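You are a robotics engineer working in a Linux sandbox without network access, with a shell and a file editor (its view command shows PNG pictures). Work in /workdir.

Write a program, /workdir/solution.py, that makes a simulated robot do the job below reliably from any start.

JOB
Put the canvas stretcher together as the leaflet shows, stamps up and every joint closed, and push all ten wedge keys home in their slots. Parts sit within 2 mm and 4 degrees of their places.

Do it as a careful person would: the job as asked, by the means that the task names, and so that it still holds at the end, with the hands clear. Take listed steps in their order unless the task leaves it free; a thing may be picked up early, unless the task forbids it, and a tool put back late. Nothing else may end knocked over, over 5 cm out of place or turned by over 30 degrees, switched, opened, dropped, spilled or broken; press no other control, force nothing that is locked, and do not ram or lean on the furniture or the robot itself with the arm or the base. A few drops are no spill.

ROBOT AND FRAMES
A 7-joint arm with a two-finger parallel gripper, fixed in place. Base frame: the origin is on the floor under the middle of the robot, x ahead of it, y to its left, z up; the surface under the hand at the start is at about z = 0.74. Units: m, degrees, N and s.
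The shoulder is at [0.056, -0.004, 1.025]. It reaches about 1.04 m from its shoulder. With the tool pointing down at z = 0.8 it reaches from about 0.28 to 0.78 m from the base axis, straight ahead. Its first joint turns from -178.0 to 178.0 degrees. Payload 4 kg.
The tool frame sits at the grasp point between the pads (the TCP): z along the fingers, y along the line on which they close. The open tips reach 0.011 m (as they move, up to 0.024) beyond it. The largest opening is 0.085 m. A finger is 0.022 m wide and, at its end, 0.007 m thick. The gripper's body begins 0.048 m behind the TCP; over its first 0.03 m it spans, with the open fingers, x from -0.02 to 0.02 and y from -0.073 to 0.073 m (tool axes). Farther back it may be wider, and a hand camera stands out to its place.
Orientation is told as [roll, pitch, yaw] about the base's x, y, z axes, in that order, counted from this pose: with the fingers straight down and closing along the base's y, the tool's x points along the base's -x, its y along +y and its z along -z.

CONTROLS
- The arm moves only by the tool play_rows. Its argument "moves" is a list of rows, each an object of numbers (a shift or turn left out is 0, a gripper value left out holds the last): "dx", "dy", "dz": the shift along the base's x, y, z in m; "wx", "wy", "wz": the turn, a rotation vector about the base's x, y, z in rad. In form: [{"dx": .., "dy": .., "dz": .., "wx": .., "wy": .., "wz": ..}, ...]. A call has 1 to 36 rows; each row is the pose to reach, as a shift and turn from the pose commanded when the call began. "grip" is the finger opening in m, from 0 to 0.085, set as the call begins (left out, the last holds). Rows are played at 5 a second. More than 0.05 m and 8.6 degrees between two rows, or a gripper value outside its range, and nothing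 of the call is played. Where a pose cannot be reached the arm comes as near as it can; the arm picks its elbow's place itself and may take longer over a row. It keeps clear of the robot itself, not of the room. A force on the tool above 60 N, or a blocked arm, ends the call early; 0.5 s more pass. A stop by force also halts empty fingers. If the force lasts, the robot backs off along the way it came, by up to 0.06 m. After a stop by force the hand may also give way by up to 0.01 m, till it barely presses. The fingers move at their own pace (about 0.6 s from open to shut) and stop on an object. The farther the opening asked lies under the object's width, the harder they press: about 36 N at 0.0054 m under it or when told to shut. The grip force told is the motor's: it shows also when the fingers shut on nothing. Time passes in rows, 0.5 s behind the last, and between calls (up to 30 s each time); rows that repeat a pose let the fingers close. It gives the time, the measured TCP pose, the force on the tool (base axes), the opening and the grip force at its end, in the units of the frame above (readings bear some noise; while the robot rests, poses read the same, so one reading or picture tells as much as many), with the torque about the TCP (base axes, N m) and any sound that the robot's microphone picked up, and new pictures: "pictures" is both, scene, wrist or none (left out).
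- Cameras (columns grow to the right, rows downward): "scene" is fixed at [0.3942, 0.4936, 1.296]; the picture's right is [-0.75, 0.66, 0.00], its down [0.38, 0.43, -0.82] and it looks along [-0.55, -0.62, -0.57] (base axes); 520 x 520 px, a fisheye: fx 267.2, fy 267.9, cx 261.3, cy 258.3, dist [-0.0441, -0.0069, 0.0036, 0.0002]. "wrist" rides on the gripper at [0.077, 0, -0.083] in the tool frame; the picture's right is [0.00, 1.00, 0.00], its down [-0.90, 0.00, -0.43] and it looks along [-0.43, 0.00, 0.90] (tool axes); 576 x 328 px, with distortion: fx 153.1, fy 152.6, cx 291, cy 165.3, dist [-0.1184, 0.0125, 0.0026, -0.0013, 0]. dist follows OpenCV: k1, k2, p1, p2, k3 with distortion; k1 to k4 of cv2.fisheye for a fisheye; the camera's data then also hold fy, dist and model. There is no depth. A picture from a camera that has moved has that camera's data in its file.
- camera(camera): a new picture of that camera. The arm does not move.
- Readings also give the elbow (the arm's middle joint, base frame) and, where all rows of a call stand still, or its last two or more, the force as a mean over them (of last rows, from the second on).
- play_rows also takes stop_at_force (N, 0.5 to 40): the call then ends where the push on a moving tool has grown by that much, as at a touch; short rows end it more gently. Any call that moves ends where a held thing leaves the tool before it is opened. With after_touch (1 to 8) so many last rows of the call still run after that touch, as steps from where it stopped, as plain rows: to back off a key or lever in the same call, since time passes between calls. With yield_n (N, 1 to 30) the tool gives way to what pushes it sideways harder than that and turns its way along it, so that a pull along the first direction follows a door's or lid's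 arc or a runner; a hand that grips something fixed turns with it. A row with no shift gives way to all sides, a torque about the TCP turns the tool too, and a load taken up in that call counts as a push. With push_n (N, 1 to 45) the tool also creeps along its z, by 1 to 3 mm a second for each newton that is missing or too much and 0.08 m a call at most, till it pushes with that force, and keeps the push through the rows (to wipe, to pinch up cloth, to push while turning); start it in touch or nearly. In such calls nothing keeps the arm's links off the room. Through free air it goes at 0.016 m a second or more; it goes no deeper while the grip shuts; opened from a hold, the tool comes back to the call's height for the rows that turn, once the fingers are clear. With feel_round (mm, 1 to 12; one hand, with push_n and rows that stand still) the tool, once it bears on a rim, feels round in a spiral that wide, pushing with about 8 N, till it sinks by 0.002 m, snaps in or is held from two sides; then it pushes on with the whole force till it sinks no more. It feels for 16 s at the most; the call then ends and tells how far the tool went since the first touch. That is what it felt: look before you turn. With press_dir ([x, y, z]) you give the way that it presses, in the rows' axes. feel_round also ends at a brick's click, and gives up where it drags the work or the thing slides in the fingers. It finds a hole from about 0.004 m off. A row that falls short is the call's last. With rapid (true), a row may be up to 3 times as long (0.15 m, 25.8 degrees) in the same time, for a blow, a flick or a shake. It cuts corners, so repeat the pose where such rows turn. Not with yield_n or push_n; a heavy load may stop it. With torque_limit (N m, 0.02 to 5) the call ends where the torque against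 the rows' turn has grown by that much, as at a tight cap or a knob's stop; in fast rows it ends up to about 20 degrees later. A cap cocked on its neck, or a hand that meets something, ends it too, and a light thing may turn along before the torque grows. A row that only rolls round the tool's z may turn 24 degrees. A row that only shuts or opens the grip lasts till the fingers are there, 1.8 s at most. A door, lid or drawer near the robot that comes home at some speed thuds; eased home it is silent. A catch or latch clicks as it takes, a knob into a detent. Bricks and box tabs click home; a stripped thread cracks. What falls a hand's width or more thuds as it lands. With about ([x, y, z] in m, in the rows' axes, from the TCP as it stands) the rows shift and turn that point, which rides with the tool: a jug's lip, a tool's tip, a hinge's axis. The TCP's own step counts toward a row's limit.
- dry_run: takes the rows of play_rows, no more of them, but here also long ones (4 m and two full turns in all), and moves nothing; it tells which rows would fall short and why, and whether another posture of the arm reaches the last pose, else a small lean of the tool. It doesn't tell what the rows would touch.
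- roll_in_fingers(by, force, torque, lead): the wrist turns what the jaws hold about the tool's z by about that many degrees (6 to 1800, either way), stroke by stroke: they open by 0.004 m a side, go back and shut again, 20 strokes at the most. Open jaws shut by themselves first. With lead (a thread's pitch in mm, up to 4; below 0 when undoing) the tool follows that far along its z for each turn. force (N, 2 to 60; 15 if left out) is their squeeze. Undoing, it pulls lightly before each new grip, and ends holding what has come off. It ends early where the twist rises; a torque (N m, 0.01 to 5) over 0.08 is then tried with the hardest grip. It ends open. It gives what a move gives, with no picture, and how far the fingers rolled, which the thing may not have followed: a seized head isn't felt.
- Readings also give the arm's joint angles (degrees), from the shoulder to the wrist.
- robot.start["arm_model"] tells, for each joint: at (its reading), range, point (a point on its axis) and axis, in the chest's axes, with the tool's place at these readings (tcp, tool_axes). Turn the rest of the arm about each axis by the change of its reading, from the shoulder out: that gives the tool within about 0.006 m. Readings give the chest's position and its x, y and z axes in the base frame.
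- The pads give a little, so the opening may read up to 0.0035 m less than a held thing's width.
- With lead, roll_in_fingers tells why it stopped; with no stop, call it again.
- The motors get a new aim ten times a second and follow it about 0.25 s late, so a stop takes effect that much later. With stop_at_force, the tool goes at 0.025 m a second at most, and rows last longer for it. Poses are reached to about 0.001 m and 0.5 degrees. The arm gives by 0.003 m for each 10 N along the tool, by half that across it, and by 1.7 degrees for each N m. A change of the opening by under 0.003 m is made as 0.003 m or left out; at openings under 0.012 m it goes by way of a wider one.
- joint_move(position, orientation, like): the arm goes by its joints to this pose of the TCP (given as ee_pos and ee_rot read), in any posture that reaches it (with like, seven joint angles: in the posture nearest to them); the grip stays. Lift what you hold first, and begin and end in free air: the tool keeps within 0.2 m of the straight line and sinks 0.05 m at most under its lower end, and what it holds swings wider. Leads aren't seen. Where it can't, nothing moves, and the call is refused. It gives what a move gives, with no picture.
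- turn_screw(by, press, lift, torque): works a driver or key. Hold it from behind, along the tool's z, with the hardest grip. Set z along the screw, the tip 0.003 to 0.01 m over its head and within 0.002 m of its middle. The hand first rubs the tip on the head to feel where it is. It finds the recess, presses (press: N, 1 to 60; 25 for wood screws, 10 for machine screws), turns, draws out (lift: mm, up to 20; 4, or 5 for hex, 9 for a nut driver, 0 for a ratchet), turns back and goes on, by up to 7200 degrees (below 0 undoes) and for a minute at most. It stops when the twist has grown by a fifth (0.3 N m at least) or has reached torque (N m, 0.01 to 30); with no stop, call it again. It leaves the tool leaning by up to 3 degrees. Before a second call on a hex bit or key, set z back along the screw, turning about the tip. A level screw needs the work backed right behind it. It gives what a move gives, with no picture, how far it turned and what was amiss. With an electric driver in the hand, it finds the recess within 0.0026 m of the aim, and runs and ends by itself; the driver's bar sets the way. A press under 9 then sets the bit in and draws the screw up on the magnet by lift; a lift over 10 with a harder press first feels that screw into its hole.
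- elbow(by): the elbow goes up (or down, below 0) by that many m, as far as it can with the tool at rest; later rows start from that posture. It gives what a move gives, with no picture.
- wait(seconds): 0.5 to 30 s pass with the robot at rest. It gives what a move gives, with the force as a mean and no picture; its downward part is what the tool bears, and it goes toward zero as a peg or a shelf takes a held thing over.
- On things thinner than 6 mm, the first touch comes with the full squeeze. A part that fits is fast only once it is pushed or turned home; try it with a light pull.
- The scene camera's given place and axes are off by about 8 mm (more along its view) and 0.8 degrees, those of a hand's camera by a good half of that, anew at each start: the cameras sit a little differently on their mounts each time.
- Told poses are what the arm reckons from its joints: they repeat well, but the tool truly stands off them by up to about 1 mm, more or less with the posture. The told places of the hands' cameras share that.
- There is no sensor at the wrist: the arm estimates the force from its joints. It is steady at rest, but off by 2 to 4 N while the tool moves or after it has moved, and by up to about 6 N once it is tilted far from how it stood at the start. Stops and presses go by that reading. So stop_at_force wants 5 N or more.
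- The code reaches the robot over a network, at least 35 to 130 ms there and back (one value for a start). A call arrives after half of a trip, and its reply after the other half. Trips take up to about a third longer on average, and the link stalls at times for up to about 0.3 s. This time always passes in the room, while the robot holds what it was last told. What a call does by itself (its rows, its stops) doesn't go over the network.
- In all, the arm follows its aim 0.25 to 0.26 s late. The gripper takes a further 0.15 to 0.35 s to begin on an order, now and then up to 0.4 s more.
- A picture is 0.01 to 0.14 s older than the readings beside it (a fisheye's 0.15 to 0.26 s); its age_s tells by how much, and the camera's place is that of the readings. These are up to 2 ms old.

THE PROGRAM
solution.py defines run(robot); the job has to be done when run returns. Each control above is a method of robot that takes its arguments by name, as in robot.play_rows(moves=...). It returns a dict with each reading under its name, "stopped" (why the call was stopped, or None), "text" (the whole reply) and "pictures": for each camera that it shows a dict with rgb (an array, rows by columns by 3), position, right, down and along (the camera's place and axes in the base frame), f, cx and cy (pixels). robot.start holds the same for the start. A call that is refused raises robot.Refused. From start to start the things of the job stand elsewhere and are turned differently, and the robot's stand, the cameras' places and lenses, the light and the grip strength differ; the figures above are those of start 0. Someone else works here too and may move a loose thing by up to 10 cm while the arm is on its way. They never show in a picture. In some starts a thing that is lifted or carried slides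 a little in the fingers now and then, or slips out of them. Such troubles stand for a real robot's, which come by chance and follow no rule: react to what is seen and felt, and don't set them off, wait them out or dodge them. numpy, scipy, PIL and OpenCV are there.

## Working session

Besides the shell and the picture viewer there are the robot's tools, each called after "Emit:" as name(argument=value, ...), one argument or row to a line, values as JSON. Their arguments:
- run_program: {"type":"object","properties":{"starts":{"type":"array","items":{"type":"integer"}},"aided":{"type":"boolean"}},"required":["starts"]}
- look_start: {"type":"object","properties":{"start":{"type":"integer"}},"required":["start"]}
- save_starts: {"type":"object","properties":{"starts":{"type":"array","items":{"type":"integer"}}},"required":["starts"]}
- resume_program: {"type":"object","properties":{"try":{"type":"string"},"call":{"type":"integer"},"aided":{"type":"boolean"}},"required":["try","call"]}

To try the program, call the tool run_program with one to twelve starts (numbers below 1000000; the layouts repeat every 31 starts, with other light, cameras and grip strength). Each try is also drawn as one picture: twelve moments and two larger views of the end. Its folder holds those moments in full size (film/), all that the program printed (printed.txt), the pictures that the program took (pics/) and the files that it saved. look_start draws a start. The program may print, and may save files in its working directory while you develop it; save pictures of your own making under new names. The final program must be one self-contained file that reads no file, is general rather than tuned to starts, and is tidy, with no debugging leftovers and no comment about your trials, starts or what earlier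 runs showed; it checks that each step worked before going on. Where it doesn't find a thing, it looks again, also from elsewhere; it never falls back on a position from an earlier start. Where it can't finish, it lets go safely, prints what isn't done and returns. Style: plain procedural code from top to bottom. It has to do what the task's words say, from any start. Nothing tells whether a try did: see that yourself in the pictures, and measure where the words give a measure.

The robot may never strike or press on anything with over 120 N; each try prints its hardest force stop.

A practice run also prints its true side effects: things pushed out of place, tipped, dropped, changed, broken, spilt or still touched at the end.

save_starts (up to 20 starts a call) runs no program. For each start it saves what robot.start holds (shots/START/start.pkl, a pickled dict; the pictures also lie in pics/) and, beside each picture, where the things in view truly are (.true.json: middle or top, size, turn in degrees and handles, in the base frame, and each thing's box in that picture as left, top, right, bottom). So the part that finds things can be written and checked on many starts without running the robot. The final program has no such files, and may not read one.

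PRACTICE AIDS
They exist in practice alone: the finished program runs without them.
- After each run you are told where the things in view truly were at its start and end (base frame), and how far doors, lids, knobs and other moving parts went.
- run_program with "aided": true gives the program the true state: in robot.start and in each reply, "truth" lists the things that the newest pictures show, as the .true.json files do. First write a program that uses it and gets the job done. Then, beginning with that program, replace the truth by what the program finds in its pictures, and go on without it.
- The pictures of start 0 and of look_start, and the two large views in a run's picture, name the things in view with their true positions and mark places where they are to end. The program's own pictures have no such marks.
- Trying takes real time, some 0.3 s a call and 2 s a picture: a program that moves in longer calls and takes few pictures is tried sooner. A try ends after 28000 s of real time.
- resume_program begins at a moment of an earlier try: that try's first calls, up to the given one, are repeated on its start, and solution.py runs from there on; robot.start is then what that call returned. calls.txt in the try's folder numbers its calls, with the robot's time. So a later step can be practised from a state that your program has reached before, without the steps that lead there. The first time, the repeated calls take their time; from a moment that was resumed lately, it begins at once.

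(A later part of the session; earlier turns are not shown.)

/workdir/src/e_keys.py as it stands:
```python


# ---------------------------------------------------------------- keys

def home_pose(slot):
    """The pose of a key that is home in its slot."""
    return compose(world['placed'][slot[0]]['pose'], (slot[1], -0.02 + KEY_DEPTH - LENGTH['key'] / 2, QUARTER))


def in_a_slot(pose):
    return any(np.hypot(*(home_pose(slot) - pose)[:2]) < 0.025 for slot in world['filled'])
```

```bash
cd /workdir; cut -c1-170 runs/014_start5/log.txt | grep -v '^   T' | sed -n 30,72p; ls runs/014_start5/pics | grep wrist.png | tr '\n' ' '
```

```text
30 PIC picture<look_at<calibrate<assemble<run
31 55.3 travel<look_at<calibrate<assemble d=[49.6, 40.7, 60.2] [0.3916, 0.1127, 0.8975] [0.0, -0.3, -26.3] F[0.1, 1.4, -2.9] op0.0853 [-16, 24, -45, 116, 23, 48, 110]  
32 PIC picture<look_at<calibrate<assemble<run
## [32] camera mount [ 0.0054  0.0028  0.0112  0.0077 -0.0014 -0.009   0.0142] 898 0.13
## [32] bench [ 0.5406  0.2575 -1.5673] leaflet [-0.057  0.367  0.044] 10 keys
33 67.5 travel<look_at<see_bar<track_bar d=[18.7, -60.6, 79.5] [0.4104, 0.0523, 0.9769] [-0.4, 0.0, -179.8] F[1.8, -0.4, -1.5] op0.0853 [-3, 11, -13, 107, 2, 61, -10]  
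34 PIC picture<look_at<see_bar<track_bar<bring
## [34]   long bar at [ 0.4868  0.0512 -1.5765] edges 1.00 stamp -0.76
35 71.8 travel<grasp_bar<take_for_sliding<lay_first_bar d=[76.4, -1.1, -171.9] [0.4872, 0.0511, 0.8048] [0.0, 0.1, -90.2] F[-0.9, 1.5, -2.1] op0.0513 [-11, 38, -26, 107, 
36 72.6 shift<move<grasp_bar<take_for_sliding d=[-0.4, 0.1, -18.6] [0.486, 0.0514, 0.7861] [0.0, 0.1, -90.4] F[-1.4, 1.5, -0.9] op0.0513 [-10, 40, -25, 108, 27, 36, 57]  
37 73.6 shift<feel<grasp_bar<take_for_sliding d=[0.8, -0.2, -12.4] [0.4873, 0.0511, 0.7737] [0.0, 0.1, -90.4] F[-1.6, 1.2, -0.8] op0.0513 [-9, 42, -24, 108, 28, 35, 57]  
38 75.5 grip<grasp_bar<take_for_sliding<lay_first_bar d=[0.0, 0.0, 0.0] [0.4874, 0.0511, 0.7738] [0.0, 0.1, -90.4] F[-1.6, 1.4, -0.6] op0.0401 [-9, 42, -24, 108, 28, 35, 
39 76.2 shift<take_for_sliding<lay_first_bar<build_frame d=[0.0, 0.0, -1.0] [0.4874, 0.0512, 0.7738] [0.0, 0.1, -89.9] F[-2.3, 1.7, 1.2] op0.0401 [-9, 42, -24, 108, 28, 3
40 78.0 shift<slide_to<lay_first_bar<build_frame d=[30.8, 28.2, 0.0] [0.5175, 0.079, 0.7727] [0.1, -0.1, -89.9] F[-0.2, -0.9, -1.9] op0.0401 [-6, 45, -24, 101, 27, 39, 56
41 79.2 shift<feel<press<lay_first_bar d=[-0.0, 12.0, -0.0] [0.5174, 0.0823, 0.7728] [0.2, -0.3, -90.0] F[0.2, -1.1, -2.8] op0.0401 [-5, 45, -24, 101, 27, 39, 55] stopped
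42 79.9 shift<press<lay_first_bar<build_frame d=[-0.0, -0.0, -0.8] [0.5178, 0.0823, 0.7728] [0.1, -0.2, -89.9] F[-1.2, -0.6, -0.8] op0.0401 [-5, 45, -24, 101, 27, 39, 55]
43 81.0 shift<feel<press<lay_first_bar d=[-0.0, 8.7, -0.0] [0.5182, 0.0825, 0.7727] [0.2, -0.2, -90.0] F[0.0, -1.0, -2.7] op0.0401 [-5, 45, -24, 101, 27, 39, 55] stopped 
44 81.8 shift<press<lay_first_bar<build_frame d=[-0.0, -0.0, -0.8] [0.5183, 0.0825, 0.7727] [0.2, -0.2, -90.0] F[0.1, -0.6, -0.9] op0.0401 [-5, 45, -24, 101, 27, 39, 55] 
45 82.5 shift<lay_first_bar<build_frame<g d=[0.0, -2.0, 0.0] [0.5183, 0.0812, 0.7728] [0.2, 0.0, -89.9] F[-0.2, 1.4, 0.6] op0.0401 [-5, 45, -24, 101, 27, 39, 56]  
46 83.6 shift<feel<press<lay_first_bar d=[12.0, 0.0, 0.0] [0.5208, 0.0804, 0.7728] [0.2, 0.0, -89.9] F[-1.8, 0.9, -1.1] op0.0401 [-5, 45, -24, 101, 27, 39, 56] stopped in
47 84.4 shift<press<lay_first_bar<build_frame d=[-0.0, -0.0, -0.8] [0.5208, 0.0804, 0.7727] [0.2, 0.0, -89.9] F[-2.0, 0.7, 1.0] op0.0401 [-5, 45, -24, 101, 27, 39, 56]  
48 85.4 shift<feel<press<lay_first_bar d=[9.5, 0.0, 0.0] [0.5208, 0.0804, 0.7727] [0.2, 0.0, -89.9] F[-1.8, 1.0, -0.5] op0.0401 [-5, 45, -24, 101, 27, 39, 56] stopped in 
49 86.2 shift<press<lay_first_bar<build_frame d=[-0.0, -0.0, -0.8] [0.5208, 0.0804, 0.7727] [0.3, 0.0, -89.9] F[-2.5, 0.4, 4.6] op0.0401 [-5, 45, -24, 101, 27, 39, 56]  
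50 88.3 grip<let_go<lay_first_bar<build_frame d=[0.0, 0.0, 0.0] [0.5208, 0.0804, 0.7727] [0.3, 0.0, -89.9] F[-0.1, 0.5, -3.5] op0.0503 [-6, 45, -24, 101, 27, 39, 56]  
51 89.3 shift<let_go<lay_first_bar<build_frame d=[-0.2, -0.0, 30.0] [0.521, 0.0803, 0.8001] [0.3, 0.0, -89.9] F[0.7, 0.4, -2.4] op0.0503 [-7, 42, -26, 100, 26, 42, 57]  
52 90.0 shift<rise<let_go<lay_first_bar d=[0.0, 0.0, 14.9] [0.5206, 0.0803, 0.8151] [0.3, 0.0, -90.0] F[1.0, -0.2, -2.5] op0.0503 [-7, 41, -27, 99, 25, 44, 58]  
53 93.4 travel<look_at<see_bar<track_bar d=[-110.8, -29.3, 161.9] [0.4102, 0.0512, 0.9766] [-0.4, -0.2, -179.6] F[1.1, -0.3, -1.4] op0.0503 [-1, 11, -11, 107, 2, 61, -10]
54 PIC picture<look_at<see_bar<track_bar<lay_first_bar
## [54]   long bar at [ 0.5213  0.0796 -1.565 ] edges 0.99 stamp -0.76
55 95.5 travel<look_at<see_bar<track_bar d=[34.1, 28.1, 0.4] [0.4443, 0.0799, 0.9761] [0.2, 0.1, -179.5] F[0.7, 0.7, -2.5] op0.0503 [2, 16, -11, 101, 4, 62, -15]  
56 PIC picture<look_at<see_bar<track_bar<lay_first_bar
## [56]   long bar at [ 0.5211  0.0796 -1.5624] edges 1.00 stamp -0.70
## [56] first long bar: 2.9 and -0.1 mm from the corner, 0.28 degrees
57 99.3 travel<look_at<see_bar<track_bar d=[-134.6, -316.8, -69.1] [0.3088, -0.2383, 0.9077] [0.2, 0.2, 173.9] F[0.7, 0.8, -1.1] op0.0503 [-39, 15, 5, 117, -2, 47, 40]  
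58 PIC picture<look_at<see_bar<track_bar<bring
59 101.3 travel<look_at<see_bar<track_bar d=[0.9, 1.4, 129.3] [0.3098, -0.236, 1.0369] [0.1, 0.0, 173.9] F[1.2, 0.1, -2.3] op0.0503 [-38, 5, 6, 102, 0, 72, 38]  
60 PIC picture<look_at<see_bar<track_bar<bring
## [60]   short bar at [ 0.3859 -0.2446  3.041 ] edges 1.00 stamp 0.65
61 103.6 travel<look_at<see_bar<track_bar d=[-0.5, -0.8, -144.9] [0.3094, -0.2372, 0.8922] [-0.3, -0.5, 174.3] F[0.9, 0.3, -2.4] op0.0503 [-38, 17, 6, 118, -2, 45, 40]  
62 PIC picture<look_at<see_bar<track_bar<bring
63 105.7 travel<look_at<see_bar<track_bar d=[-0.1, 0.4, 144.8] [0.3095, -0.2365, 1.0371] [0.1, 0.6, 174.3] F[0.4, 0.0, 1.8] op0.0503 [-37, 5, 6, 102, -1, 71, 39]  
64 PIC picture<look_at<see_bar<track_bar<bring
## [64]   short bar at [ 0.3855 -0.244   3.0329] edges 1.00 stamp 0.65
000_wrist.png 003_wrist.png 005_wrist.png 008_wrist.png 010_wrist.png 012_wrist.png 015_wrist.png 017_wrist.png 019_wrist.png 022_wrist.png 024_wrist.png 027_wrist.png 029_wrist.png 031_wrist.png 034_wrist.png 036_wrist.png 038_wrist.png 041_wrist.png 065_wrist.png 068_wrist.png 070_wrist.png 073_wrist.png 075_wrist.png 077_wrist.png 080_wrist.png 083_wrist.png 086_wrist.png 088_wrist.png 091_wrist.png 093_wrist.png 095_wrist.png 098_wrist.png 100_wrist.png 103_wrist.png 105_wrist.png 107_wrist.png 109_wrist.png 112_wrist.png 115_wrist.png 117_wrist.png 120_wrist.png 122_wrist.png 124_wrist.png 127_wrist.png 129_wrist.png 131_wrist.png 134_wrist.png 136_wrist.png 138_wrist.png 140_wrist.png 142_wrist.png 146_wrist.png 148_wrist.png 150_wrist.png 153_wrist.png 155_wrist.png 157_wrist.png 159_wrist.png 161_wrist.png 
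```

```bash
cd /workdir; ls; wc -l src/*; cat mk.sh; cat src/a_head.py src/b_vision.py
```

```text
__pycache__
base.py
fit0.py
kin.py
lay.py
m1.npy
m2.py
m3.py
m4.py
m5.py
m6.py
mk.sh
mos.py
pics
runs
sheet.py
shots
solution.py
src
start0
t1.py
v
vis.py
   96 src/a_head.py
  314 src/b_vision.py
  201 src/c_motion.py
  537 src/d_job.py
   11 src/e_keys.py
   29 src/f_run.py
   36 src/z_debug.py
 1224 total
cd /workdir; cat src/a_head.py src/b_vision.py src/c_motion.py src/d_job.py src/e_keys.py src/f_run.py > solution.py
[ "$1" = final ] || cat src/z_debug.py >> solution.py
[ -n "$1" ] && [ "$1" != final ] && cat $1 >> solution.py
python -m pyflakes solution.py 2>/dev/null; python -m py_compile solution.py
"""Put the canvas stretcher together in the corner of the fence and push its ten keys home.

A pose in the table's plane is (x, y, angle in rad). The bench frame has its origin in the
fence's inner corner, x along the fence's long arm and y away from the robot. A bar's own x runs
along it and its slots open to its -y side; a key's own x points to its tip.
"""
import cv2
import numpy as np
from scipy.ndimage import map_coordinates
from scipy.optimize import least_squares
from scipy.spatial.transform import Rotation

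TABLE, FENCE_TOP, BAR_TOP, TENON_TOP, REST_TOP = 0.740, 0.750, 0.760, 0.753, 0.7487
TABLE_X, TABLE_Y = (-0.52, 0.87), (-0.365, 0.32)
FENCE_LONG, FENCE_SHORT, FENCE_WIDTH = 0.315, 0.205, 0.024
LENGTH = {'long': 0.350, 'short': 0.240, 'cross': 0.196, 'key': 0.048}
WIDTH = {'long': 0.040, 'short': 0.040, 'cross': 0.030, 'key': 0.022}
BODY = 0.160
KEY_TIP, KEY_THICK, KEY_DEPTH = 0.012, 0.005, 0.021
QUARTER = np.pi / 2
PLACES = {'far': (0.175, -0.02, 0.0), 'left': (0.02, -0.12, QUARTER), 'right': (0.33, -0.12, -QUARTER),
          'middle': (0.175, -0.12, QUARTER), 'near': (0.175, -0.22, np.pi)}
LOWER, UPPER = 0.0040, 0.0110
SLOTS = [('far', -0.107, LOWER), ('far', 0.043, LOWER), ('far', 0.107, LOWER),
         ('near', -0.107, LOWER), ('near', 0.043, LOWER), ('near', 0.107, LOWER),
         ('left', -0.052, UPPER), ('left', 0.052, UPPER), ('right', -0.052, UPPER), ('right', 0.052, UPPER)]

SHOULDER = np.array([0.058, 0.0, 1.025])
UPPER_ARM, FOREARM, HAND = 0.4208, 0.3143, 0.3095
CAMERA = np.array([0.077, 0.0, -0.083])
DOWN = np.diag([1.0, -1.0, -1.0])
UP = np.array([0.0, 0.0, 1.0])

BRIGHT = np.array([0.0, 1.0, 0.0])
ORANGE = np.array([2.0, 0.0, -1.0])
BLUISH = np.array([-1.0, 0.0, 1.0])

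now = {}
world = {}


# ---------------------------------------------------------------- plane geometry

def wrap(angle):
    return (angle + np.pi) % (2 * np.pi) - np.pi


def unit(angle):
    return np.array([np.cos(angle), np.sin(angle), 0.0])


def put(pose, points):
    """Points given in a pose's own frame, in the outer frame. A third coordinate stays as it is."""
    points = np.array(points, float)
    c, s = np.cos(pose[2]), np.sin(pose[2])
    x, y = points[..., 0].copy(), points[..., 1].copy()
    points[..., 0], points[..., 1] = pose[0] + c * x - s * y, pose[1] + s * x + c * y
    return points


def compose(pose, inner):
    return np.array([*put(pose, inner[:2]), wrap(pose[2] + inner[2])])


def inverse(pose):
    return np.array([*put((0, 0, -pose[2]), (-pose[0], -pose[1])), -pose[2]])


def relative(frame, pose):
    return compose(inverse(frame), pose)


def on_bench(pose):
    return compose(world['bench'], pose)


def box_distance(pose, length, width, points):
    """Distance of points from a rectangle, below zero inside it."""
    d = np.abs(put(inverse(pose), points)[..., :2]) - (length / 2, width / 2)
    return np.linalg.norm(np.maximum(d, 0), axis=-1) + np.minimum(d.max(-1), 0)


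def part_distance(part, points):
    return box_distance(part['pose'], LENGTH[part['kind']], WIDTH[part['kind']], points)


def fence_distance(points):
    w = FENCE_WIDTH
    return np.minimum(box_distance(on_bench(((FENCE_LONG - w) / 2, w / 2, 0)), FENCE_LONG + w, w, points),
                      box_distance(on_bench((-w / 2, -FENCE_SHORT / 2, 0)), w, FENCE_SHORT, points))


def spine(kind, pose):
    """Points along a part's middle line."""
    x = np.linspace(-1, 1, 15) * (LENGTH[kind] - WIDTH[kind] / 2) / 2
    return put(pose, np.stack([x, 0 * x], -1))


# ---------------------------------------------------------------- pictures

def make_view(picture):
    u, _, vt = np.linalg.svd(np.array([picture['right'], picture['down'], picture['along']], float).T)
    return {'axes': u @ vt, 'position': np.array(picture['position'], float), 'dist': picture['dist'],
            'f': np.array([picture['f'], picture['fy']]), 'c': np.array([picture['cx'], picture['cy']]),
            'rgb': np.asarray(picture['rgb'], np.float32)}


def camera_place(view, mount):
    return view['position'] + view['axes'] @ mount[:3]


def project(view, points, mount=None):
    """Pixels of points in the hand camera, with the error of its mount taken out."""
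    mount = world['mount'] if mount is None else mount
    d = (points - camera_place(view, mount)) @ view['axes'] @ Rotation.from_rotvec(mount[3:6]).as_matrix()
    z = np.maximum(d[..., 2], 1e-3)
    a, b = np.clip(d[..., 0] / z, -3, 3), np.clip(d[..., 1] / z, -3, 3)
    k1, k2, p1, p2, k3 = view['dist']
    r2 = a * a + b * b
    g = 1 + r2 * (k1 + r2 * (k2 + r2 * k3))
    return np.stack([a * g + 2 * p1 * a * b + p2 * (r2 + 2 * a * a),
                     b * g + p1 * (r2 + 2 * b * b) + 2 * p2 * a * b], -1) * view['f'] + view['c']


def in_sight(view, pixels, past_fingers=False):
    """Which pixels lie in the picture and are not hidden by the fingers."""
    u, v = pixels[..., 0], pixels[..., 1]
    side = np.abs(u - view['c'][0])
    limit = view['c'][1] + np.where(past_fingers & (side < 11), 60, 11 + np.clip(side - 100, 0, 100) * 0.4)
    return (side < 250) & (v > 3) & (v < limit)


def plan_points(pose, size, step, z):
    x, y = [(np.arange(n) - (n - 1) / 2) * step for n in (int(size[0] / step), int(size[1] / step))]
    return put(pose, np.stack([*np.meshgrid(x, y), np.full((len(y), len(x)), z)], -1))


def plan_view(views, pose, size, step, z):
    """The plane at height z seen from straight above, as the logarithm of its colours."""
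    points = plan_points(pose, size, step, z)
    total, weights = np.zeros(points.shape), np.zeros(points.shape[:2])
    for view in views:
        pixels = project(view, points).astype(np.float32)
        seen = in_sight(view, pixels).astype(np.uint8)
        fade = np.minimum(cv2.distanceTransform(seen, cv2.DIST_L2, 3), 15) ** 2
        weight = fade / ((points - view['position']) ** 2).sum(-1) ** 6
        total += weight[..., None] * np.log(cv2.remap(view['rgb'], pixels, None, cv2.INTER_LINEAR) + 6)
        weights += weight
    return {'log': total / np.maximum(weights, 1e-12)[..., None], 'seen': weights > 0,
            'pose': np.array(pose, float), 'step': step, 'points': points}


# ---------------------------------------------------------------- finding things by their shape

def match(plan, colour, pairs, angles, contrast):
    """Score a shape at every place and angle.

    The shape is a list of pairs of boxes (x, y, length, width), one inside it and one just
    outside. A pair counts fully where the inner box exceeds the outer by the given contrast.
    Returns the best score and angle for each place."""
    step = plan['step']
    feature = np.where(plan['seen'], plan['log'] @ colour / contrast, 0).astype(np.float32)
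    h, w = feature.shape
    pad = int(max(abs(b[0]) + abs(b[1]) for pair in pairs for b in pair) / step) + 2
    best, best_angle = np.full((h, w), -1, np.float32), np.zeros((h, w))
    for angle in angles:
        c, s = np.cos(angle - plan['pose'][2]), np.sin(angle - plan['pose'][2])
        cols, rows = int(w * abs(c) + h * abs(s)) + 2, int(w * abs(s) + h * abs(c)) + 2
        turn = np.array([[c, s], [-s, c]])
        warp = np.c_[turn, np.array([cols - 1, rows - 1]) / 2 - turn @ [(w - 1) / 2, (h - 1) / 2]]
        padded = warp + [[0, 0, pad], [0, 0, pad]]
        image = cv2.warpAffine(feature, padded, (cols + 2 * pad, rows + 2 * pad))
        seen = cv2.warpAffine(plan['seen'].astype(np.float32), padded, image.shape[::-1])
        means = {}
        for size in {b[2:] for pair in pairs for b in pair}:
            kernel = tuple(2 * int(side / step / 2) + 1 for side in size)
            means[size] = np.where(cv2.blur(seen, kernel) > 0.999, cv2.blur(image, kernel), np.float32(np.nan))
        terms = []
        for pair in pairs:
            corners = [(pad + round(b[1] / step), pad + round(b[0] / step), b[2:]) for b in pair]
            inner, outer = [means[size][r:r + rows, q:q + cols] for r, q, size in corners]
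            terms.append(np.tanh(np.fmax(inner - outer, np.float32(-0.1))))
        score = 0.7 * sum(terms) / len(terms) + 0.3 * np.minimum.reduce(terms)
        score = cv2.warpAffine(score, warp, (w, h), flags=cv2.INTER_LINEAR | cv2.WARP_INVERSE_MAP)
        best_angle[score > best] = angle
        best = np.maximum(best, score)
    return best, best_angle


def peaks(plan, score, angle, least):
    rows, cols = np.nonzero((score >= cv2.dilate(score, np.ones((7, 7)))) & (score > least))
    return sorted(((float(score[r, c]), np.array([*plan['points'][r, c, :2], wrap(angle[r, c])]))
                   for r, c in zip(rows, cols)), key=lambda found: -found[0])


def bar_pairs(kind):
    length, width = LENGTH[kind], WIDTH[kind]
    span = 0.16 if kind == 'cross' else length
    piece = span / 4
    pairs = [((x * piece, side * (width / 2 - 0.006), piece, 0.007), (x * piece, side * (width / 2 + 0.008), piece, 0.007))
             for x in (-1.5, -0.5, 0.5, 1.5) for side in (-1, 1)]
    return pairs + 2 * [((end * (length / 2 - 0.009), 0, 0.009, 0.016), (end * (length / 2 + 0.009), 0, 0.009, 0.016))
                        for end in (-1, 1)]


def key_half_width(x):
    return (WIDTH['key'] + KEY_TIP) / 4 - x * (WIDTH['key'] - KEY_TIP) / 2 / LENGTH['key']


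def key_pairs(margin, stations=(-0.018, 0.0, 0.018), ends=(-1, 1)):
    pairs = [((x, side * (key_half_width(x) - margin), 0.01, margin), (x, side * (key_half_width(x) + margin), 0.01, margin))
             for x in stations for side in (-1, 1)]
    return pairs + [((end * (0.024 - margin), 0, margin, 0.009), (end * (0.024 + margin), 0, margin, 0.009))
                    for end in ends]


def fence_pairs():
    w = FENCE_WIDTH
    pairs = [((x, w / 2, 0.07, 0.012), (x, w / 2 + side * 0.021, 0.07, 0.008))
             for x in (0.05, 0.12, 0.19, 0.26) for side in (-1, 1)]
    return pairs + [((-w / 2, -y, 0.012, 0.05), (-w / 2 + side * 0.021, -y, 0.008, 0.05))
                    for y in (0.04, 0.10, 0.16) for side in (-1, 1)]


def keep_apart(candidates):
    """The best of the candidates that do not overlap one another."""
    kept = []
    for part in sorted(candidates, key=lambda p: -p['score']):
        line = spine(part['kind'], part['pose'])
        if all(part_distance(other, line).min() > 0.004 for other in kept):
            kept.append(part)
    return kept


def on_table(points):
    """Which points lie on the table and off the leaflet."""
    p = put(inverse(world['bench']), points)
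    left, right, front = world['leaflet']
    return ((p[..., 0] > TABLE_X[0]) & (p[..., 0] < TABLE_X[1]) & (p[..., 1] > TABLE_Y[0]) & (p[..., 1] < TABLE_Y[1])
            & ~((p[..., 0] > left) & (p[..., 0] < right) & (p[..., 1] > front)))


def against_table(plan, pose, length, width):
    """The colour of a patch compared with that of the table around it."""
    distance = box_distance(pose, length, width, plan['points'])
    inside, around = plan['seen'] & (distance < 0), plan['seen'] & (distance > 0.012) & (distance < 0.05)
    if not inside.any() or not around.any():
        return np.zeros(3)
    return np.median(plan['log'][inside], 0) - np.median(plan['log'][around], 0)


def find_bars(views, pose, size):
    plan = plan_view(views, pose, size, 0.003, BAR_TOP - 0.003)
    found = []
    for kind in ('long', 'short', 'cross'):
        score, angle = match(plan, BRIGHT, bar_pairs(kind), np.radians(np.arange(0, 180, 2)), 0.4)
        found += [{'kind': kind, 'pose': p, 'score': s}
                  for s, p in peaks(plan, score * on_table(plan['points']), angle, 0.42)]
    return [bar for bar in keep_apart(found) if on_table(spine(bar['kind'], bar['pose'])).mean() > 0.8]


def find_keys(views, pose, size, step, z=REST_TOP + KEY_THICK):
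    plan = plan_view(views, pose, size, step, z)
    score, angle = match(plan, ORANGE, key_pairs(2 * step), np.radians(np.arange(0, 360, 5)), 0.35)
    found = keep_apart([{'kind': 'key', 'pose': p, 'score': s}
                        for s, p in peaks(plan, score * on_table(plan['points']), angle, 0.33)[:120]])
    colours = [against_table(plan, key['pose'], 0.04, 0.012) for key in found]
    return [key for key, colour in zip(found, colours) if colour[0] > 0 and colour[1] < 0.5 and colour[0] - colour[2] > 0.06]


def find_fence(views):
    plan = plan_view(views, (0.35, 0, 0), (1.1, 1.7), 0.004, FENCE_TOP)
    score, angle = match(plan, BLUISH, fence_pairs(), np.radians(np.arange(-190, 10, 2)), 0.35)
    for _, pose in peaks(plan, score, angle, 0.45):
        x, y = put(inverse(pose), SHOULDER[:2])
        if -0.15 < x < 0.5 and -0.8 < y < -0.38:
            return fit(views, pose, fence_edges(), BLUISH, (4, 3, 2), oblique=1)[0]
    return None


def find_leaflet(views):
    """Left and right end and front of the leaflet's foot, in the bench frame."""
    plan = plan_view(views, on_bench((0.175, 0.0, 0)), (1.1, 0.5), 0.004, TABLE)
    local = put(inverse(world['bench']), plan['points'])
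    change = plan['log'] - np.median(plan['log'][plan['seen'] & (local[..., 1] < 0.03)], 0)
    paper = plan['seen'] & (change @ BLUISH > 0.17) & (change @ BRIGHT > 0.2) & (local[..., 1] > 0.032)
    paper = cv2.morphologyEx(paper.astype(np.uint8), cv2.MORPH_OPEN, np.ones((3, 3)))
    count, labels, stats, _ = cv2.connectedComponentsWithStats(cv2.morphologyEx(paper, cv2.MORPH_CLOSE, np.ones((7, 7))))
    if count < 2 or stats[1:, cv2.CC_STAT_AREA].max() < 1000:
        return -0.15, 0.5, 0.03
    points = local[labels == 1 + stats[1:, cv2.CC_STAT_AREA].argmax()]
    front = points[:, 1].min()
    foot = points[points[:, 1] < front + 0.06]
    return foot[:, 0].min(), foot[:, 0].max(), front


def stamp_side(views, pose):
    """Above zero if the stamp's arrow points to the pose's -y side, below zero if to the other."""
    step = 0.0005
    plan = plan_view(views, pose, (0.056, 0.028), step, BAR_TOP)
    if not plan['seen'].all():
        return 0.0
    ink = (np.median(plan['log'][..., 0]) - plan['log'][..., 0]).astype(np.float32)
    arrow = np.zeros((32, 24), np.float32)
    cv2.fillPoly(arrow, [np.array([(3, 26), (20, 26), (12, 5)])], 1.0)
    arrow = cv2.GaussianBlur(arrow, (0, 0), 1.5)
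    arrow -= arrow.mean()
    scores = [cv2.matchTemplate(np.ascontiguousarray(image[:, :58]), arrow, cv2.TM_CCORR).max() / (arrow ** 2).sum()
              for image in (ink, ink[::-1, ::-1])]
    return float((scores[0] - scores[1]) / max(*scores, 0.1))


# ---------------------------------------------------------------- measuring things by their edges

def edges(lines, spacing=0.003):
    """Sample points (x, y, z, outward x, outward y) of lines (x0, y0, x1, y1, z) that run anticlockwise."""
    samples = []
    for x0, y0, x1, y1, z in lines:
        length = np.hypot(x1 - x0, y1 - y0)
        for t in np.linspace(0.002, length - 0.002, max(4, int(length / spacing))) / length:
            samples.append((x0 + t * (x1 - x0), y0 + t * (y1 - y0), z, (y1 - y0) / length, (x0 - x1) / length))
    return np.array(samples)


def bar_edges(kind, sides='both', ends=True):
    a, b = LENGTH[kind] / 2, WIDTH[kind] / 2
    body, end, z = (a, b, BAR_TOP) if kind == 'long' else (BODY / 2, b - 0.004 * (kind == 'cross'), TENON_TOP)
    lines = [(body, b, -body, b, BAR_TOP)] * (sides != 'inner') + [(-body, -b, body, -b, BAR_TOP)] * (sides != 'outer')
    shape = edges(lines, 0.004)
    return np.vstack([shape, edges([(a, -end, a, end, z), (-a, end, -a, -end, z)], 0.0015)]) if ends else shape


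def key_edges(z, rear=-0.024, tip=0.024):
    a, b = key_half_width(rear), key_half_width(tip)
    lines = [(rear, -a, tip, -b, z), (tip, b, rear, a, z)]
    lines += [(tip, -b, tip, b, z)] * (tip == 0.024) + [(rear, a, rear, -a, z)] * (rear == -0.024)
    return edges(lines, 0.001)


def fence_edges():
    a, b, w, z = FENCE_LONG - 0.01, FENCE_SHORT - 0.01, FENCE_WIDTH, FENCE_TOP
    return edges([(0, 0, a, 0, z), (a, w, -w, w, z), (-w, w, -w, -b, z), (0, -b, 0, 0, z)], 0.004)


def find_edges(view, pose, shape, colour, reach, oblique):
    """For each sample of the shape, the steepest fall of the colour within reach pixels, going outward.

    An edge whose side face the camera sees is less sure and gets the weight oblique."""
    points = put(pose, shape[:, :3])
    outward = put((0, 0, pose[2]), np.c_[shape[:, 3:], np.zeros(len(shape))])
    pixels = project(view, points)
    along = project(view, points + 1e-4 * np.cross(UP, outward)) - pixels
    normal = along[:, ::-1] * (1, -1) / (np.linalg.norm(along, axis=1, keepdims=True) + 1e-12)
    normal *= np.sign((normal * (project(view, points + 1e-4 * outward) - pixels)).sum(1))[:, None]
    offsets = np.arange(-reach - 1, reach + 1.01, 0.25)
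    probe = pixels[:, None] + offsets[None, :, None] * normal[:, None]
    image = view['rgb'] @ colour if colour is BRIGHT else np.log(view['rgb'] + 6) @ colour
    profile = map_coordinates(image, [probe[..., 1], probe[..., 0]], order=3, mode='nearest')
    fall = profile[:, :-6] - profile[:, 6:]
    index = np.arange(len(shape))
    k = np.clip(fall.argmax(1), 1, fall.shape[1] - 2)
    before, top, after = fall[index, k - 1], fall[index, k], fall[index, k + 1]
    offset = offsets[3:-3][k] + 0.125 * np.clip((before - after) / (before - 2 * top + after - 1e-9), -2, 2)
    strong = top > (0.1 * profile.mean(1) if colour is BRIGHT else 0.08)
    to_camera = camera_place(view, world['mount']) - points
    weight = np.where((to_camera * outward).sum(1) < 0.02 * to_camera[:, 2], 1.0, oblique)
    weight = weight * strong * (np.abs(offset) < reach) * in_sight(view, pixels, colour is ORANGE)
    use = weight > 0
    return shape[use, :3], (pixels + offset[:, None] * normal)[use], normal[use], weight[use]


def edge_errors(view, pose, found, mount):
    points, pixels, normal, weight = found
    return (((project(view, put(pose, points), mount) - pixels) * normal).sum(1) + mount[6]) * weight


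def fit(views, pose, shape, colour, reaches=(5, 3, 2), oblique=0.15):
    """Refine a pose by the shape's edges. Also returns the share of the edges that agree with it."""
    start, scale = np.array(pose, float), np.array([0.001, 0.001, 0.01])
    pose = start.copy()
    for reach in reaches:
        found = [find_edges(view, pose, shape, colour, reach, oblique) for view in views]

        def errors(p):
            return np.concatenate([edge_errors(v, p, f, world['mount']) for v, f in zip(views, found)]
                                  + [0.03 * (p - start) / scale])
        pose = least_squares(errors, pose, loss='cauchy', f_scale=0.15 * reach, x_scale=scale).x
    agree = sum((np.abs(edge_errors(v, pose, f, world['mount'])) < f[3]).sum() for v, f in zip(views, found))
    return pose, agree / len(shape) / len(views)


def fit_mount(views, bars):
    """Find how the hand camera sits on its mount from bars seen from several sides.

    The mount is a shift, a turn, and the pixels by which bright things look wider."""
    x = np.concatenate([world['mount']] + [bar['pose'] for bar in bars])
    start = x.copy()
    scale = np.array([0.004] * 3 + [0.008] * 3 + [0.2] + [0.01, 0.01, 0.05] * len(bars))
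    for reach in (9, 6, 4, 3, 2, 2):
        world['mount'] = x[:7]
        found = [(view, 7 + 3 * i, find_edges(view, x[7 + 3 * i:10 + 3 * i], bar_edges(bar['kind']), BRIGHT, reach, 0.1))
                 for view in views for i, bar in enumerate(bars)]

        def errors(y):
            return np.concatenate([edge_errors(v, y[i:i + 3], f, y[:7]) for v, i, f in found if len(f[3])]
                                  + [0.3 * (y - start) / scale])
        x = least_squares(errors, x, loss='cauchy', f_scale=0.2 * reach, x_scale=scale, max_nfev=15).x
    world['mount'] = x[:7]
    sure = np.concatenate([edge_errors(v, x[i:i + 3], f, x[:7])[f[3] == 1] for v, i, f in found])
    return len(sure), float(np.median(np.abs(sure))) if len(sure) else 9.0
```

```bash
cd /workdir; cat src/c_motion.py src/e_keys.py src/f_run.py src/z_debug.py
```

```text
# ---------------------------------------------------------------- the arm

def tcp():
    return np.array(now['ee_pos'], float)


def tool():
    return Rotation.from_euler('xyz', now['ee_rot'], degrees=True).as_matrix() @ np.diag([-1.0, 1.0, -1.0])


def orient(heading, lean=(0.0, 0.0)):
    """Tool axes with the camera's side at this heading and the fingers leaning (forward, left)."""
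    return (Rotation.from_rotvec([0, 0, heading]) * Rotation.from_rotvec([lean[1], -lean[0], 0])).as_matrix() @ DOWN


def heading_and_lean(axes):
    turn = Rotation.from_matrix(axes @ DOWN)
    heading = wrap(2 * np.arctan2(*turn.as_quat()[2:]))
    swing = (Rotation.from_rotvec([0, 0, -heading]) * turn).as_rotvec()
    return heading, np.array([-swing[1], swing[0]])


def azimuth(point):
    return np.arctan2(point[1] - SHOULDER[1], point[0] - SHOULDER[0])


def radius(point):
    return np.hypot(point[0] - SHOULDER[0], point[1] - SHOULDER[1])


def finger_reach(opening):
    """How far the fingertips stand beyond the TCP."""
    return np.interp(opening, [0, 0.012, 0.024, 0.03, 0.04, 0.06, 0.085],
                     [0.0227, 0.0231, 0.0228, 0.0224, 0.0212, 0.0177, 0.0098])


def strain(point, axes):
    """Zero for an easy pose. From about 1 on it is out of reach, awkward or too near the leaflet."""
    wrist = point - HAND * axes[:, 2]
    arm = wrist - SHOULDER
    span = np.linalg.norm(arm)
    total = max(0, span - 0.70) / 0.026 + max(0, 0.28 - span) / 0.028 + max(0, 0.22 - radius(wrist)) / 0.04
    span = np.clip(span, 0.2, 0.73)
    slope = np.arctan2(arm[2], radius(wrist)) - np.arccos((span ** 2 + FOREARM ** 2 - UPPER_ARM ** 2) / (2 * span * FOREARM))
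    out = unit(azimuth(wrist))
    bend = axes[:, 2] @ (np.sin(slope) * out - np.cos(slope) * UP)
    sideways = abs(axes[:, 2] @ np.cross(UP, out))
    total += max(0, 0.25 - (np.hypot(bend, sideways) if bend > 0 else sideways + 2 * bend)) / 0.15
    if 'leaflet' in world:
        left, right, front = world['leaflet']
        hand = np.array([(0.095, 0.04, -0.075), (0.095, -0.04, -0.075), (0, 0.065, -0.05), (0, -0.065, -0.05),
                         (0, 0.05, -0.2), (0, -0.05, -0.2), (0.05, 0, -0.2)]) @ axes.T + point
        x, y, z = put(inverse(world['bench']), hand).T
        gap = np.max([left - x, x - right, front + 0.45 * (z - TABLE) - y, z - TABLE - 0.27], 0).min()
        total += max(0, 0.015 - gap) / 0.015
    return total


def play(robot, shifts, turns=None, **options):
    turns = np.zeros((len(shifts), 3)) if turns is None else turns
    rows = [dict(zip(('dx', 'dy', 'dz', 'wx', 'wy', 'wz'), map(float, [*d, *w]))) for d, w in zip(shifts, turns)]
    now.update(robot.play_rows(moves=rows, **options))
    if now['stopped'] and 'stop_at_force' not in options:
        print('  stopped:', now['stopped'])


def shift(robot, by, axes=None, step=0.03, **options):
    """Move in a straight line, and turn a little to the given axes. Tells how far the tool really went."""
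    before = tcp()
    turn = np.zeros(3) if axes is None else Rotation.from_matrix(axes @ tool().T).as_rotvec()
    count = int(max(1, np.ceil(np.linalg.norm(by) / step), np.ceil(np.linalg.norm(turn) / 0.08)))
    share = np.arange(1, count + 1)[:, None] / count
    play(robot, share * by, share * turn, **options)
    return tcp() - before


def move(robot, point, axes=None, **options):
    shift(robot, point - tcp(), axes, **options)


def settle(robot, point, axes, within=0.0006):
    for _ in range(3):
        if np.linalg.norm(point - tcp()) < within and Rotation.from_matrix(axes @ tool().T).magnitude() < 0.005:
            return
        move(robot, point, axes)


def grip(robot, opening):
    play(robot, np.zeros((4, 3)), grip=float(opening))


def feel(robot, by, force=5):
    """Move slowly until something resists. Tells whether it did."""
    shift(robot, by, step=0.008, stop_at_force=force)
    return bool(now['stopped'])


def route(start, end, clear_of):
    """Points of a way from start to end that stays clear_of in front of the fence and off the robot."""
    corners = [start, end]
    if 'bench' in world:
        a, b = put(inverse(world['bench']), corners)
        if np.hypot(*(a - b)[:2]) > 0.12 or clear_of > 0.1:
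            corners = [start, *put(world['bench'], [(p[0], min(p[1], -clear_of), p[2]) for p in (a, b)]), end]
    return np.array(corners if len(corners) == 4 else [start, start, end, end])


def travel(robot, point, axes, clear_of=0.06, speed=0.044, about=np.zeros(3), **options):
    """A long move above the things on the table. All turning is done on the middle leg of the way.

    The route is that of the point about, given in the tool's axes."""
    start, start_axes = tcp(), tool()
    (heading, lean), (end_heading, end_lean) = heading_and_lean(start_axes), heading_and_lean(axes)
    swing = wrap(azimuth(point - HAND * axes[:, 2]) - azimuth(start - HAND * start_axes[:, 2]))
    joint = np.radians(now['joint angles'][6])
    turn = min((wrap(end_heading - heading) + k * 2 * np.pi for k in (0, -1, 1)),
               key=lambda t: max(abs(joint + t - swing), 3.3) + 0.01 * abs(t))
    corners = route(start + start_axes @ about, point + axes @ about, clear_of if abs(turn) > 0.1 else min(clear_of, 0.1))
    nearest = min(radius(corners[0]), radius(corners[3]), 0.33)
    poses = []
    for leg in range(3):
        a, b = corners[leg], corners[leg + 1]
        size = np.linalg.norm(b - a) / speed
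        if leg == 1:
            size += max(0.01, np.hypot(turn, np.linalg.norm(end_lean - lean)) / (3.1 * speed) - 0.5 * size)
        for t in np.linspace(0, 1, int(np.ceil(size)) + 1)[1:]:
            done = (0, t, 1)[leg]
            r = orient(heading + turn * done, lean + (end_lean - lean) * done)
            p = a + (b - a) * t
            p = p + unit(azimuth(p)) * max(0, nearest - radius(p))
            poses.append((p - r @ about, r))
    rows, last = [], (start, start_axes)
    for p, r in poses:
        delta = Rotation.from_matrix(r @ last[1].T).as_rotvec()
        count = int(max(1, np.ceil(np.linalg.norm(p - last[0]) / 0.048), np.ceil(np.linalg.norm(delta) / 0.145)))
        rows += [(last[0] + (p - last[0]) * i / count, Rotation.from_rotvec(delta * i / count).as_matrix() @ last[1])
                 for i in range(1, count + 1)]
        last = (p, r)
    origin = (start, start_axes)
    while rows:
        count = 1
        while count < min(36, len(rows)) and Rotation.from_matrix(rows[count][1] @ origin[1].T).magnitude() < 3.0:
            count += 1
        chunk, rows = rows[:count], rows[count:]
        play(robot, [p - origin[0] for p, _ in chunk],
             [Rotation.from_matrix(r @ origin[1].T).as_rotvec() for _, r in chunk], **options)
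        origin = chunk[-1]
        if now['stopped']:
            return False
    return True


def straighten(robot, point, axes):
    """Go by the joints to a high pose, with the elbow up and the wrist not wound round."""
    angles = Rotation.from_matrix(axes @ np.diag([-1.0, 1.0, -1.0])).as_euler('xyz', degrees=True)
    try:
        now.update(robot.joint_move(position=[float(x) for x in point], orientation=[float(x) for x in angles],
                                    like=[float(np.degrees(azimuth(point))), 15, 0, 90, 0, 75, 0]))
    except robot.Refused:
        travel(robot, point, axes)


def rise(robot, height=0.815):
    if tcp()[2] < height - 0.002:
        shift(robot, UP * (height - tcp()[2]))


def picture(robot):
    return make_view(robot.camera(camera='wrist')['pictures']['wrist'])


def look_at(robot, point, height, headings):
    """Take a picture of a point from about that height, with the camera's side at one of the headings if it can."""
    options = []
    for extra, heading in [(0.02 * i, h) for i, h in enumerate(headings)] + [(0.8, azimuth(point))]:
        for forward in (0, 0.15, 0.3, 0.45, 0.6, -0.15):
            for up in (0, 0.04, 0.08):
                axes = orient(heading, (forward, 0))
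                place = np.array([*point[:2], BAR_TOP]) - axes[:, 2] * (height + up) - axes @ CAMERA
                cost = extra + 2 * abs(forward) + 4 * up + 2 * strain(place, axes) + wound(place, heading)
                options.append((cost + 50 * max(0, 0.812 - place[2]), place, axes))
    _, place, axes = min(options, key=lambda option: option[0])
    rise(robot)
    if not travel(robot, place, axes):
        recover(robot)
        travel(robot, place, axes)
    return picture(robot)


def wound(point, heading):
    """A small cost for a heading that winds the wrist to near its end."""
    return 0.3 * max(0, abs(wrap(heading - azimuth(point))) - 1.6)


def recover(robot):
    """Get back into an easy posture high over the table."""
    rise(robot, 0.9)
    heading = np.clip(wrap(azimuth(tcp()) - world['bench'][2] - QUARTER), -0.8, 0.8) + world['bench'][2] + QUARTER
    straighten(robot, np.array([SHOULDER[0], SHOULDER[1], 1.0]) + 0.42 * unit(heading), orient(heading))


# ---------------------------------------------------------------- keys

def home_pose(slot):
    """The pose of a key that is home in its slot."""
    return compose(world['placed'][slot[0]]['pose'], (slot[1], -0.02 + KEY_DEPTH - LENGTH['key'] / 2, QUARTER))


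def in_a_slot(pose):
    return any(np.hypot(*(home_pose(slot) - pose)[:2]) < 0.025 for slot in world['filled'])


# ---------------------------------------------------------------- the job

def assemble(robot):
    world['bench'] = search_fence(robot)
    views = survey(robot)
    world['leaflet'] = find_leaflet(views)
    take_stock(views)
    calibrate(robot)
    world['bench'] = fit(views, world['bench'], fence_edges(), BLUISH, (6, 4, 3, 2), oblique=1)[0]
    world['leaflet'] = find_leaflet(views)
    if not take_stock(views):
        take_stock(views + survey(robot))
    if len(world['bars']) < len(PLACES):
        raise RuntimeError('not all five bars were found')
    world['rests'] = [key['pose'] for key in world['keys']]
    print('bench', np.round(world['bench'], 4), 'leaflet', np.round(world['leaflet'], 3), len(world['keys']), 'keys')
    build_frame(robot)


def run(robot):
    now.update(robot.start)
    world.clear()
    world.update(mount=np.zeros(7), bars=[], keys=[], rests=[], placed={}, filled=[])
    try:
        assemble(robot)
    except RuntimeError as trouble:
        print('not done:', trouble)


# ---------------------------------------------------------------- debug
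import pickle as _pk, builtins as _b, traceback as _tb, sys as _sys
_log=open('log.txt','w'); _n=[0]
def print(*a):
    s=' '.join(map(str,a)); _log.write(f'## [{_n[0]}] {s}\n'); _log.flush()
class _R:
    def __init__(s,r): s.r=r; s.start=r.start; s.Refused=r.Refused
    def __getattr__(s,name):
        def call(**kw):
            out=getattr(s.r,name)(**kw); _n[0]+=1
            f=_sys._getframe(1); st=[]
            while f and len(st)<5: st.append(f.f_code.co_name); f=f.f_back
            st='<'.join(x for x in st if x not in('play','<listcomp>'))
            if 'ee_pos' in out:
                m=kw.get('moves',[{}])[-1]
                _log.write(f"{_n[0]} {out['clock']} {st} d={np.round([1000*m.get(k,0) for k in('dx','dy','dz')],1).tolist()} {out['ee_pos']} {out['ee_rot']} F{out['contact_force']} op{out['opening']} {[int(j) for j in out['joint angles']]} {(out['stopped'] or '')[:60]} {out.get('sound') or ''}\n")
            else: _log.write(f'{_n[0]} PIC {st}\n')
            if out.get('truth'):
                _log.write('   T '+' '.join(f"{t['name'][0]}{t['centre']}{t['yaw']:.0f}/{t['tilt']}" for t in out['truth'] if t['name'][:4] in('long','shor','cros','wedg') and np.hypot(*(np.array(t['centre'][:2])-tcp()[:2]))<0.25)+'\n')
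            return out
        return call
_run=run
def _wrap(name):
    f=globals()[name]
    def g(*a,**k):
        _pk.dump(world,open(f'w_{_n[0]:04d}_{name}.pkl','wb')); return f(*a,**k)
    globals()[name]=g
for _k in ('build_frame','join_bar','close_frame','tighten','set_keys','set_key'):
    if _k in globals(): _wrap(_k)
def run(robot):
    try: _run(_R(robot))
    except Exception: print(_tb.format_exc()); _b.print(_tb.format_exc())
    _pk.dump(world,open('w_end.pkl','wb')); _log.close()
    _b.print(''.join([l for l in open('log.txt') if l.startswith('##')][-1:]))
```

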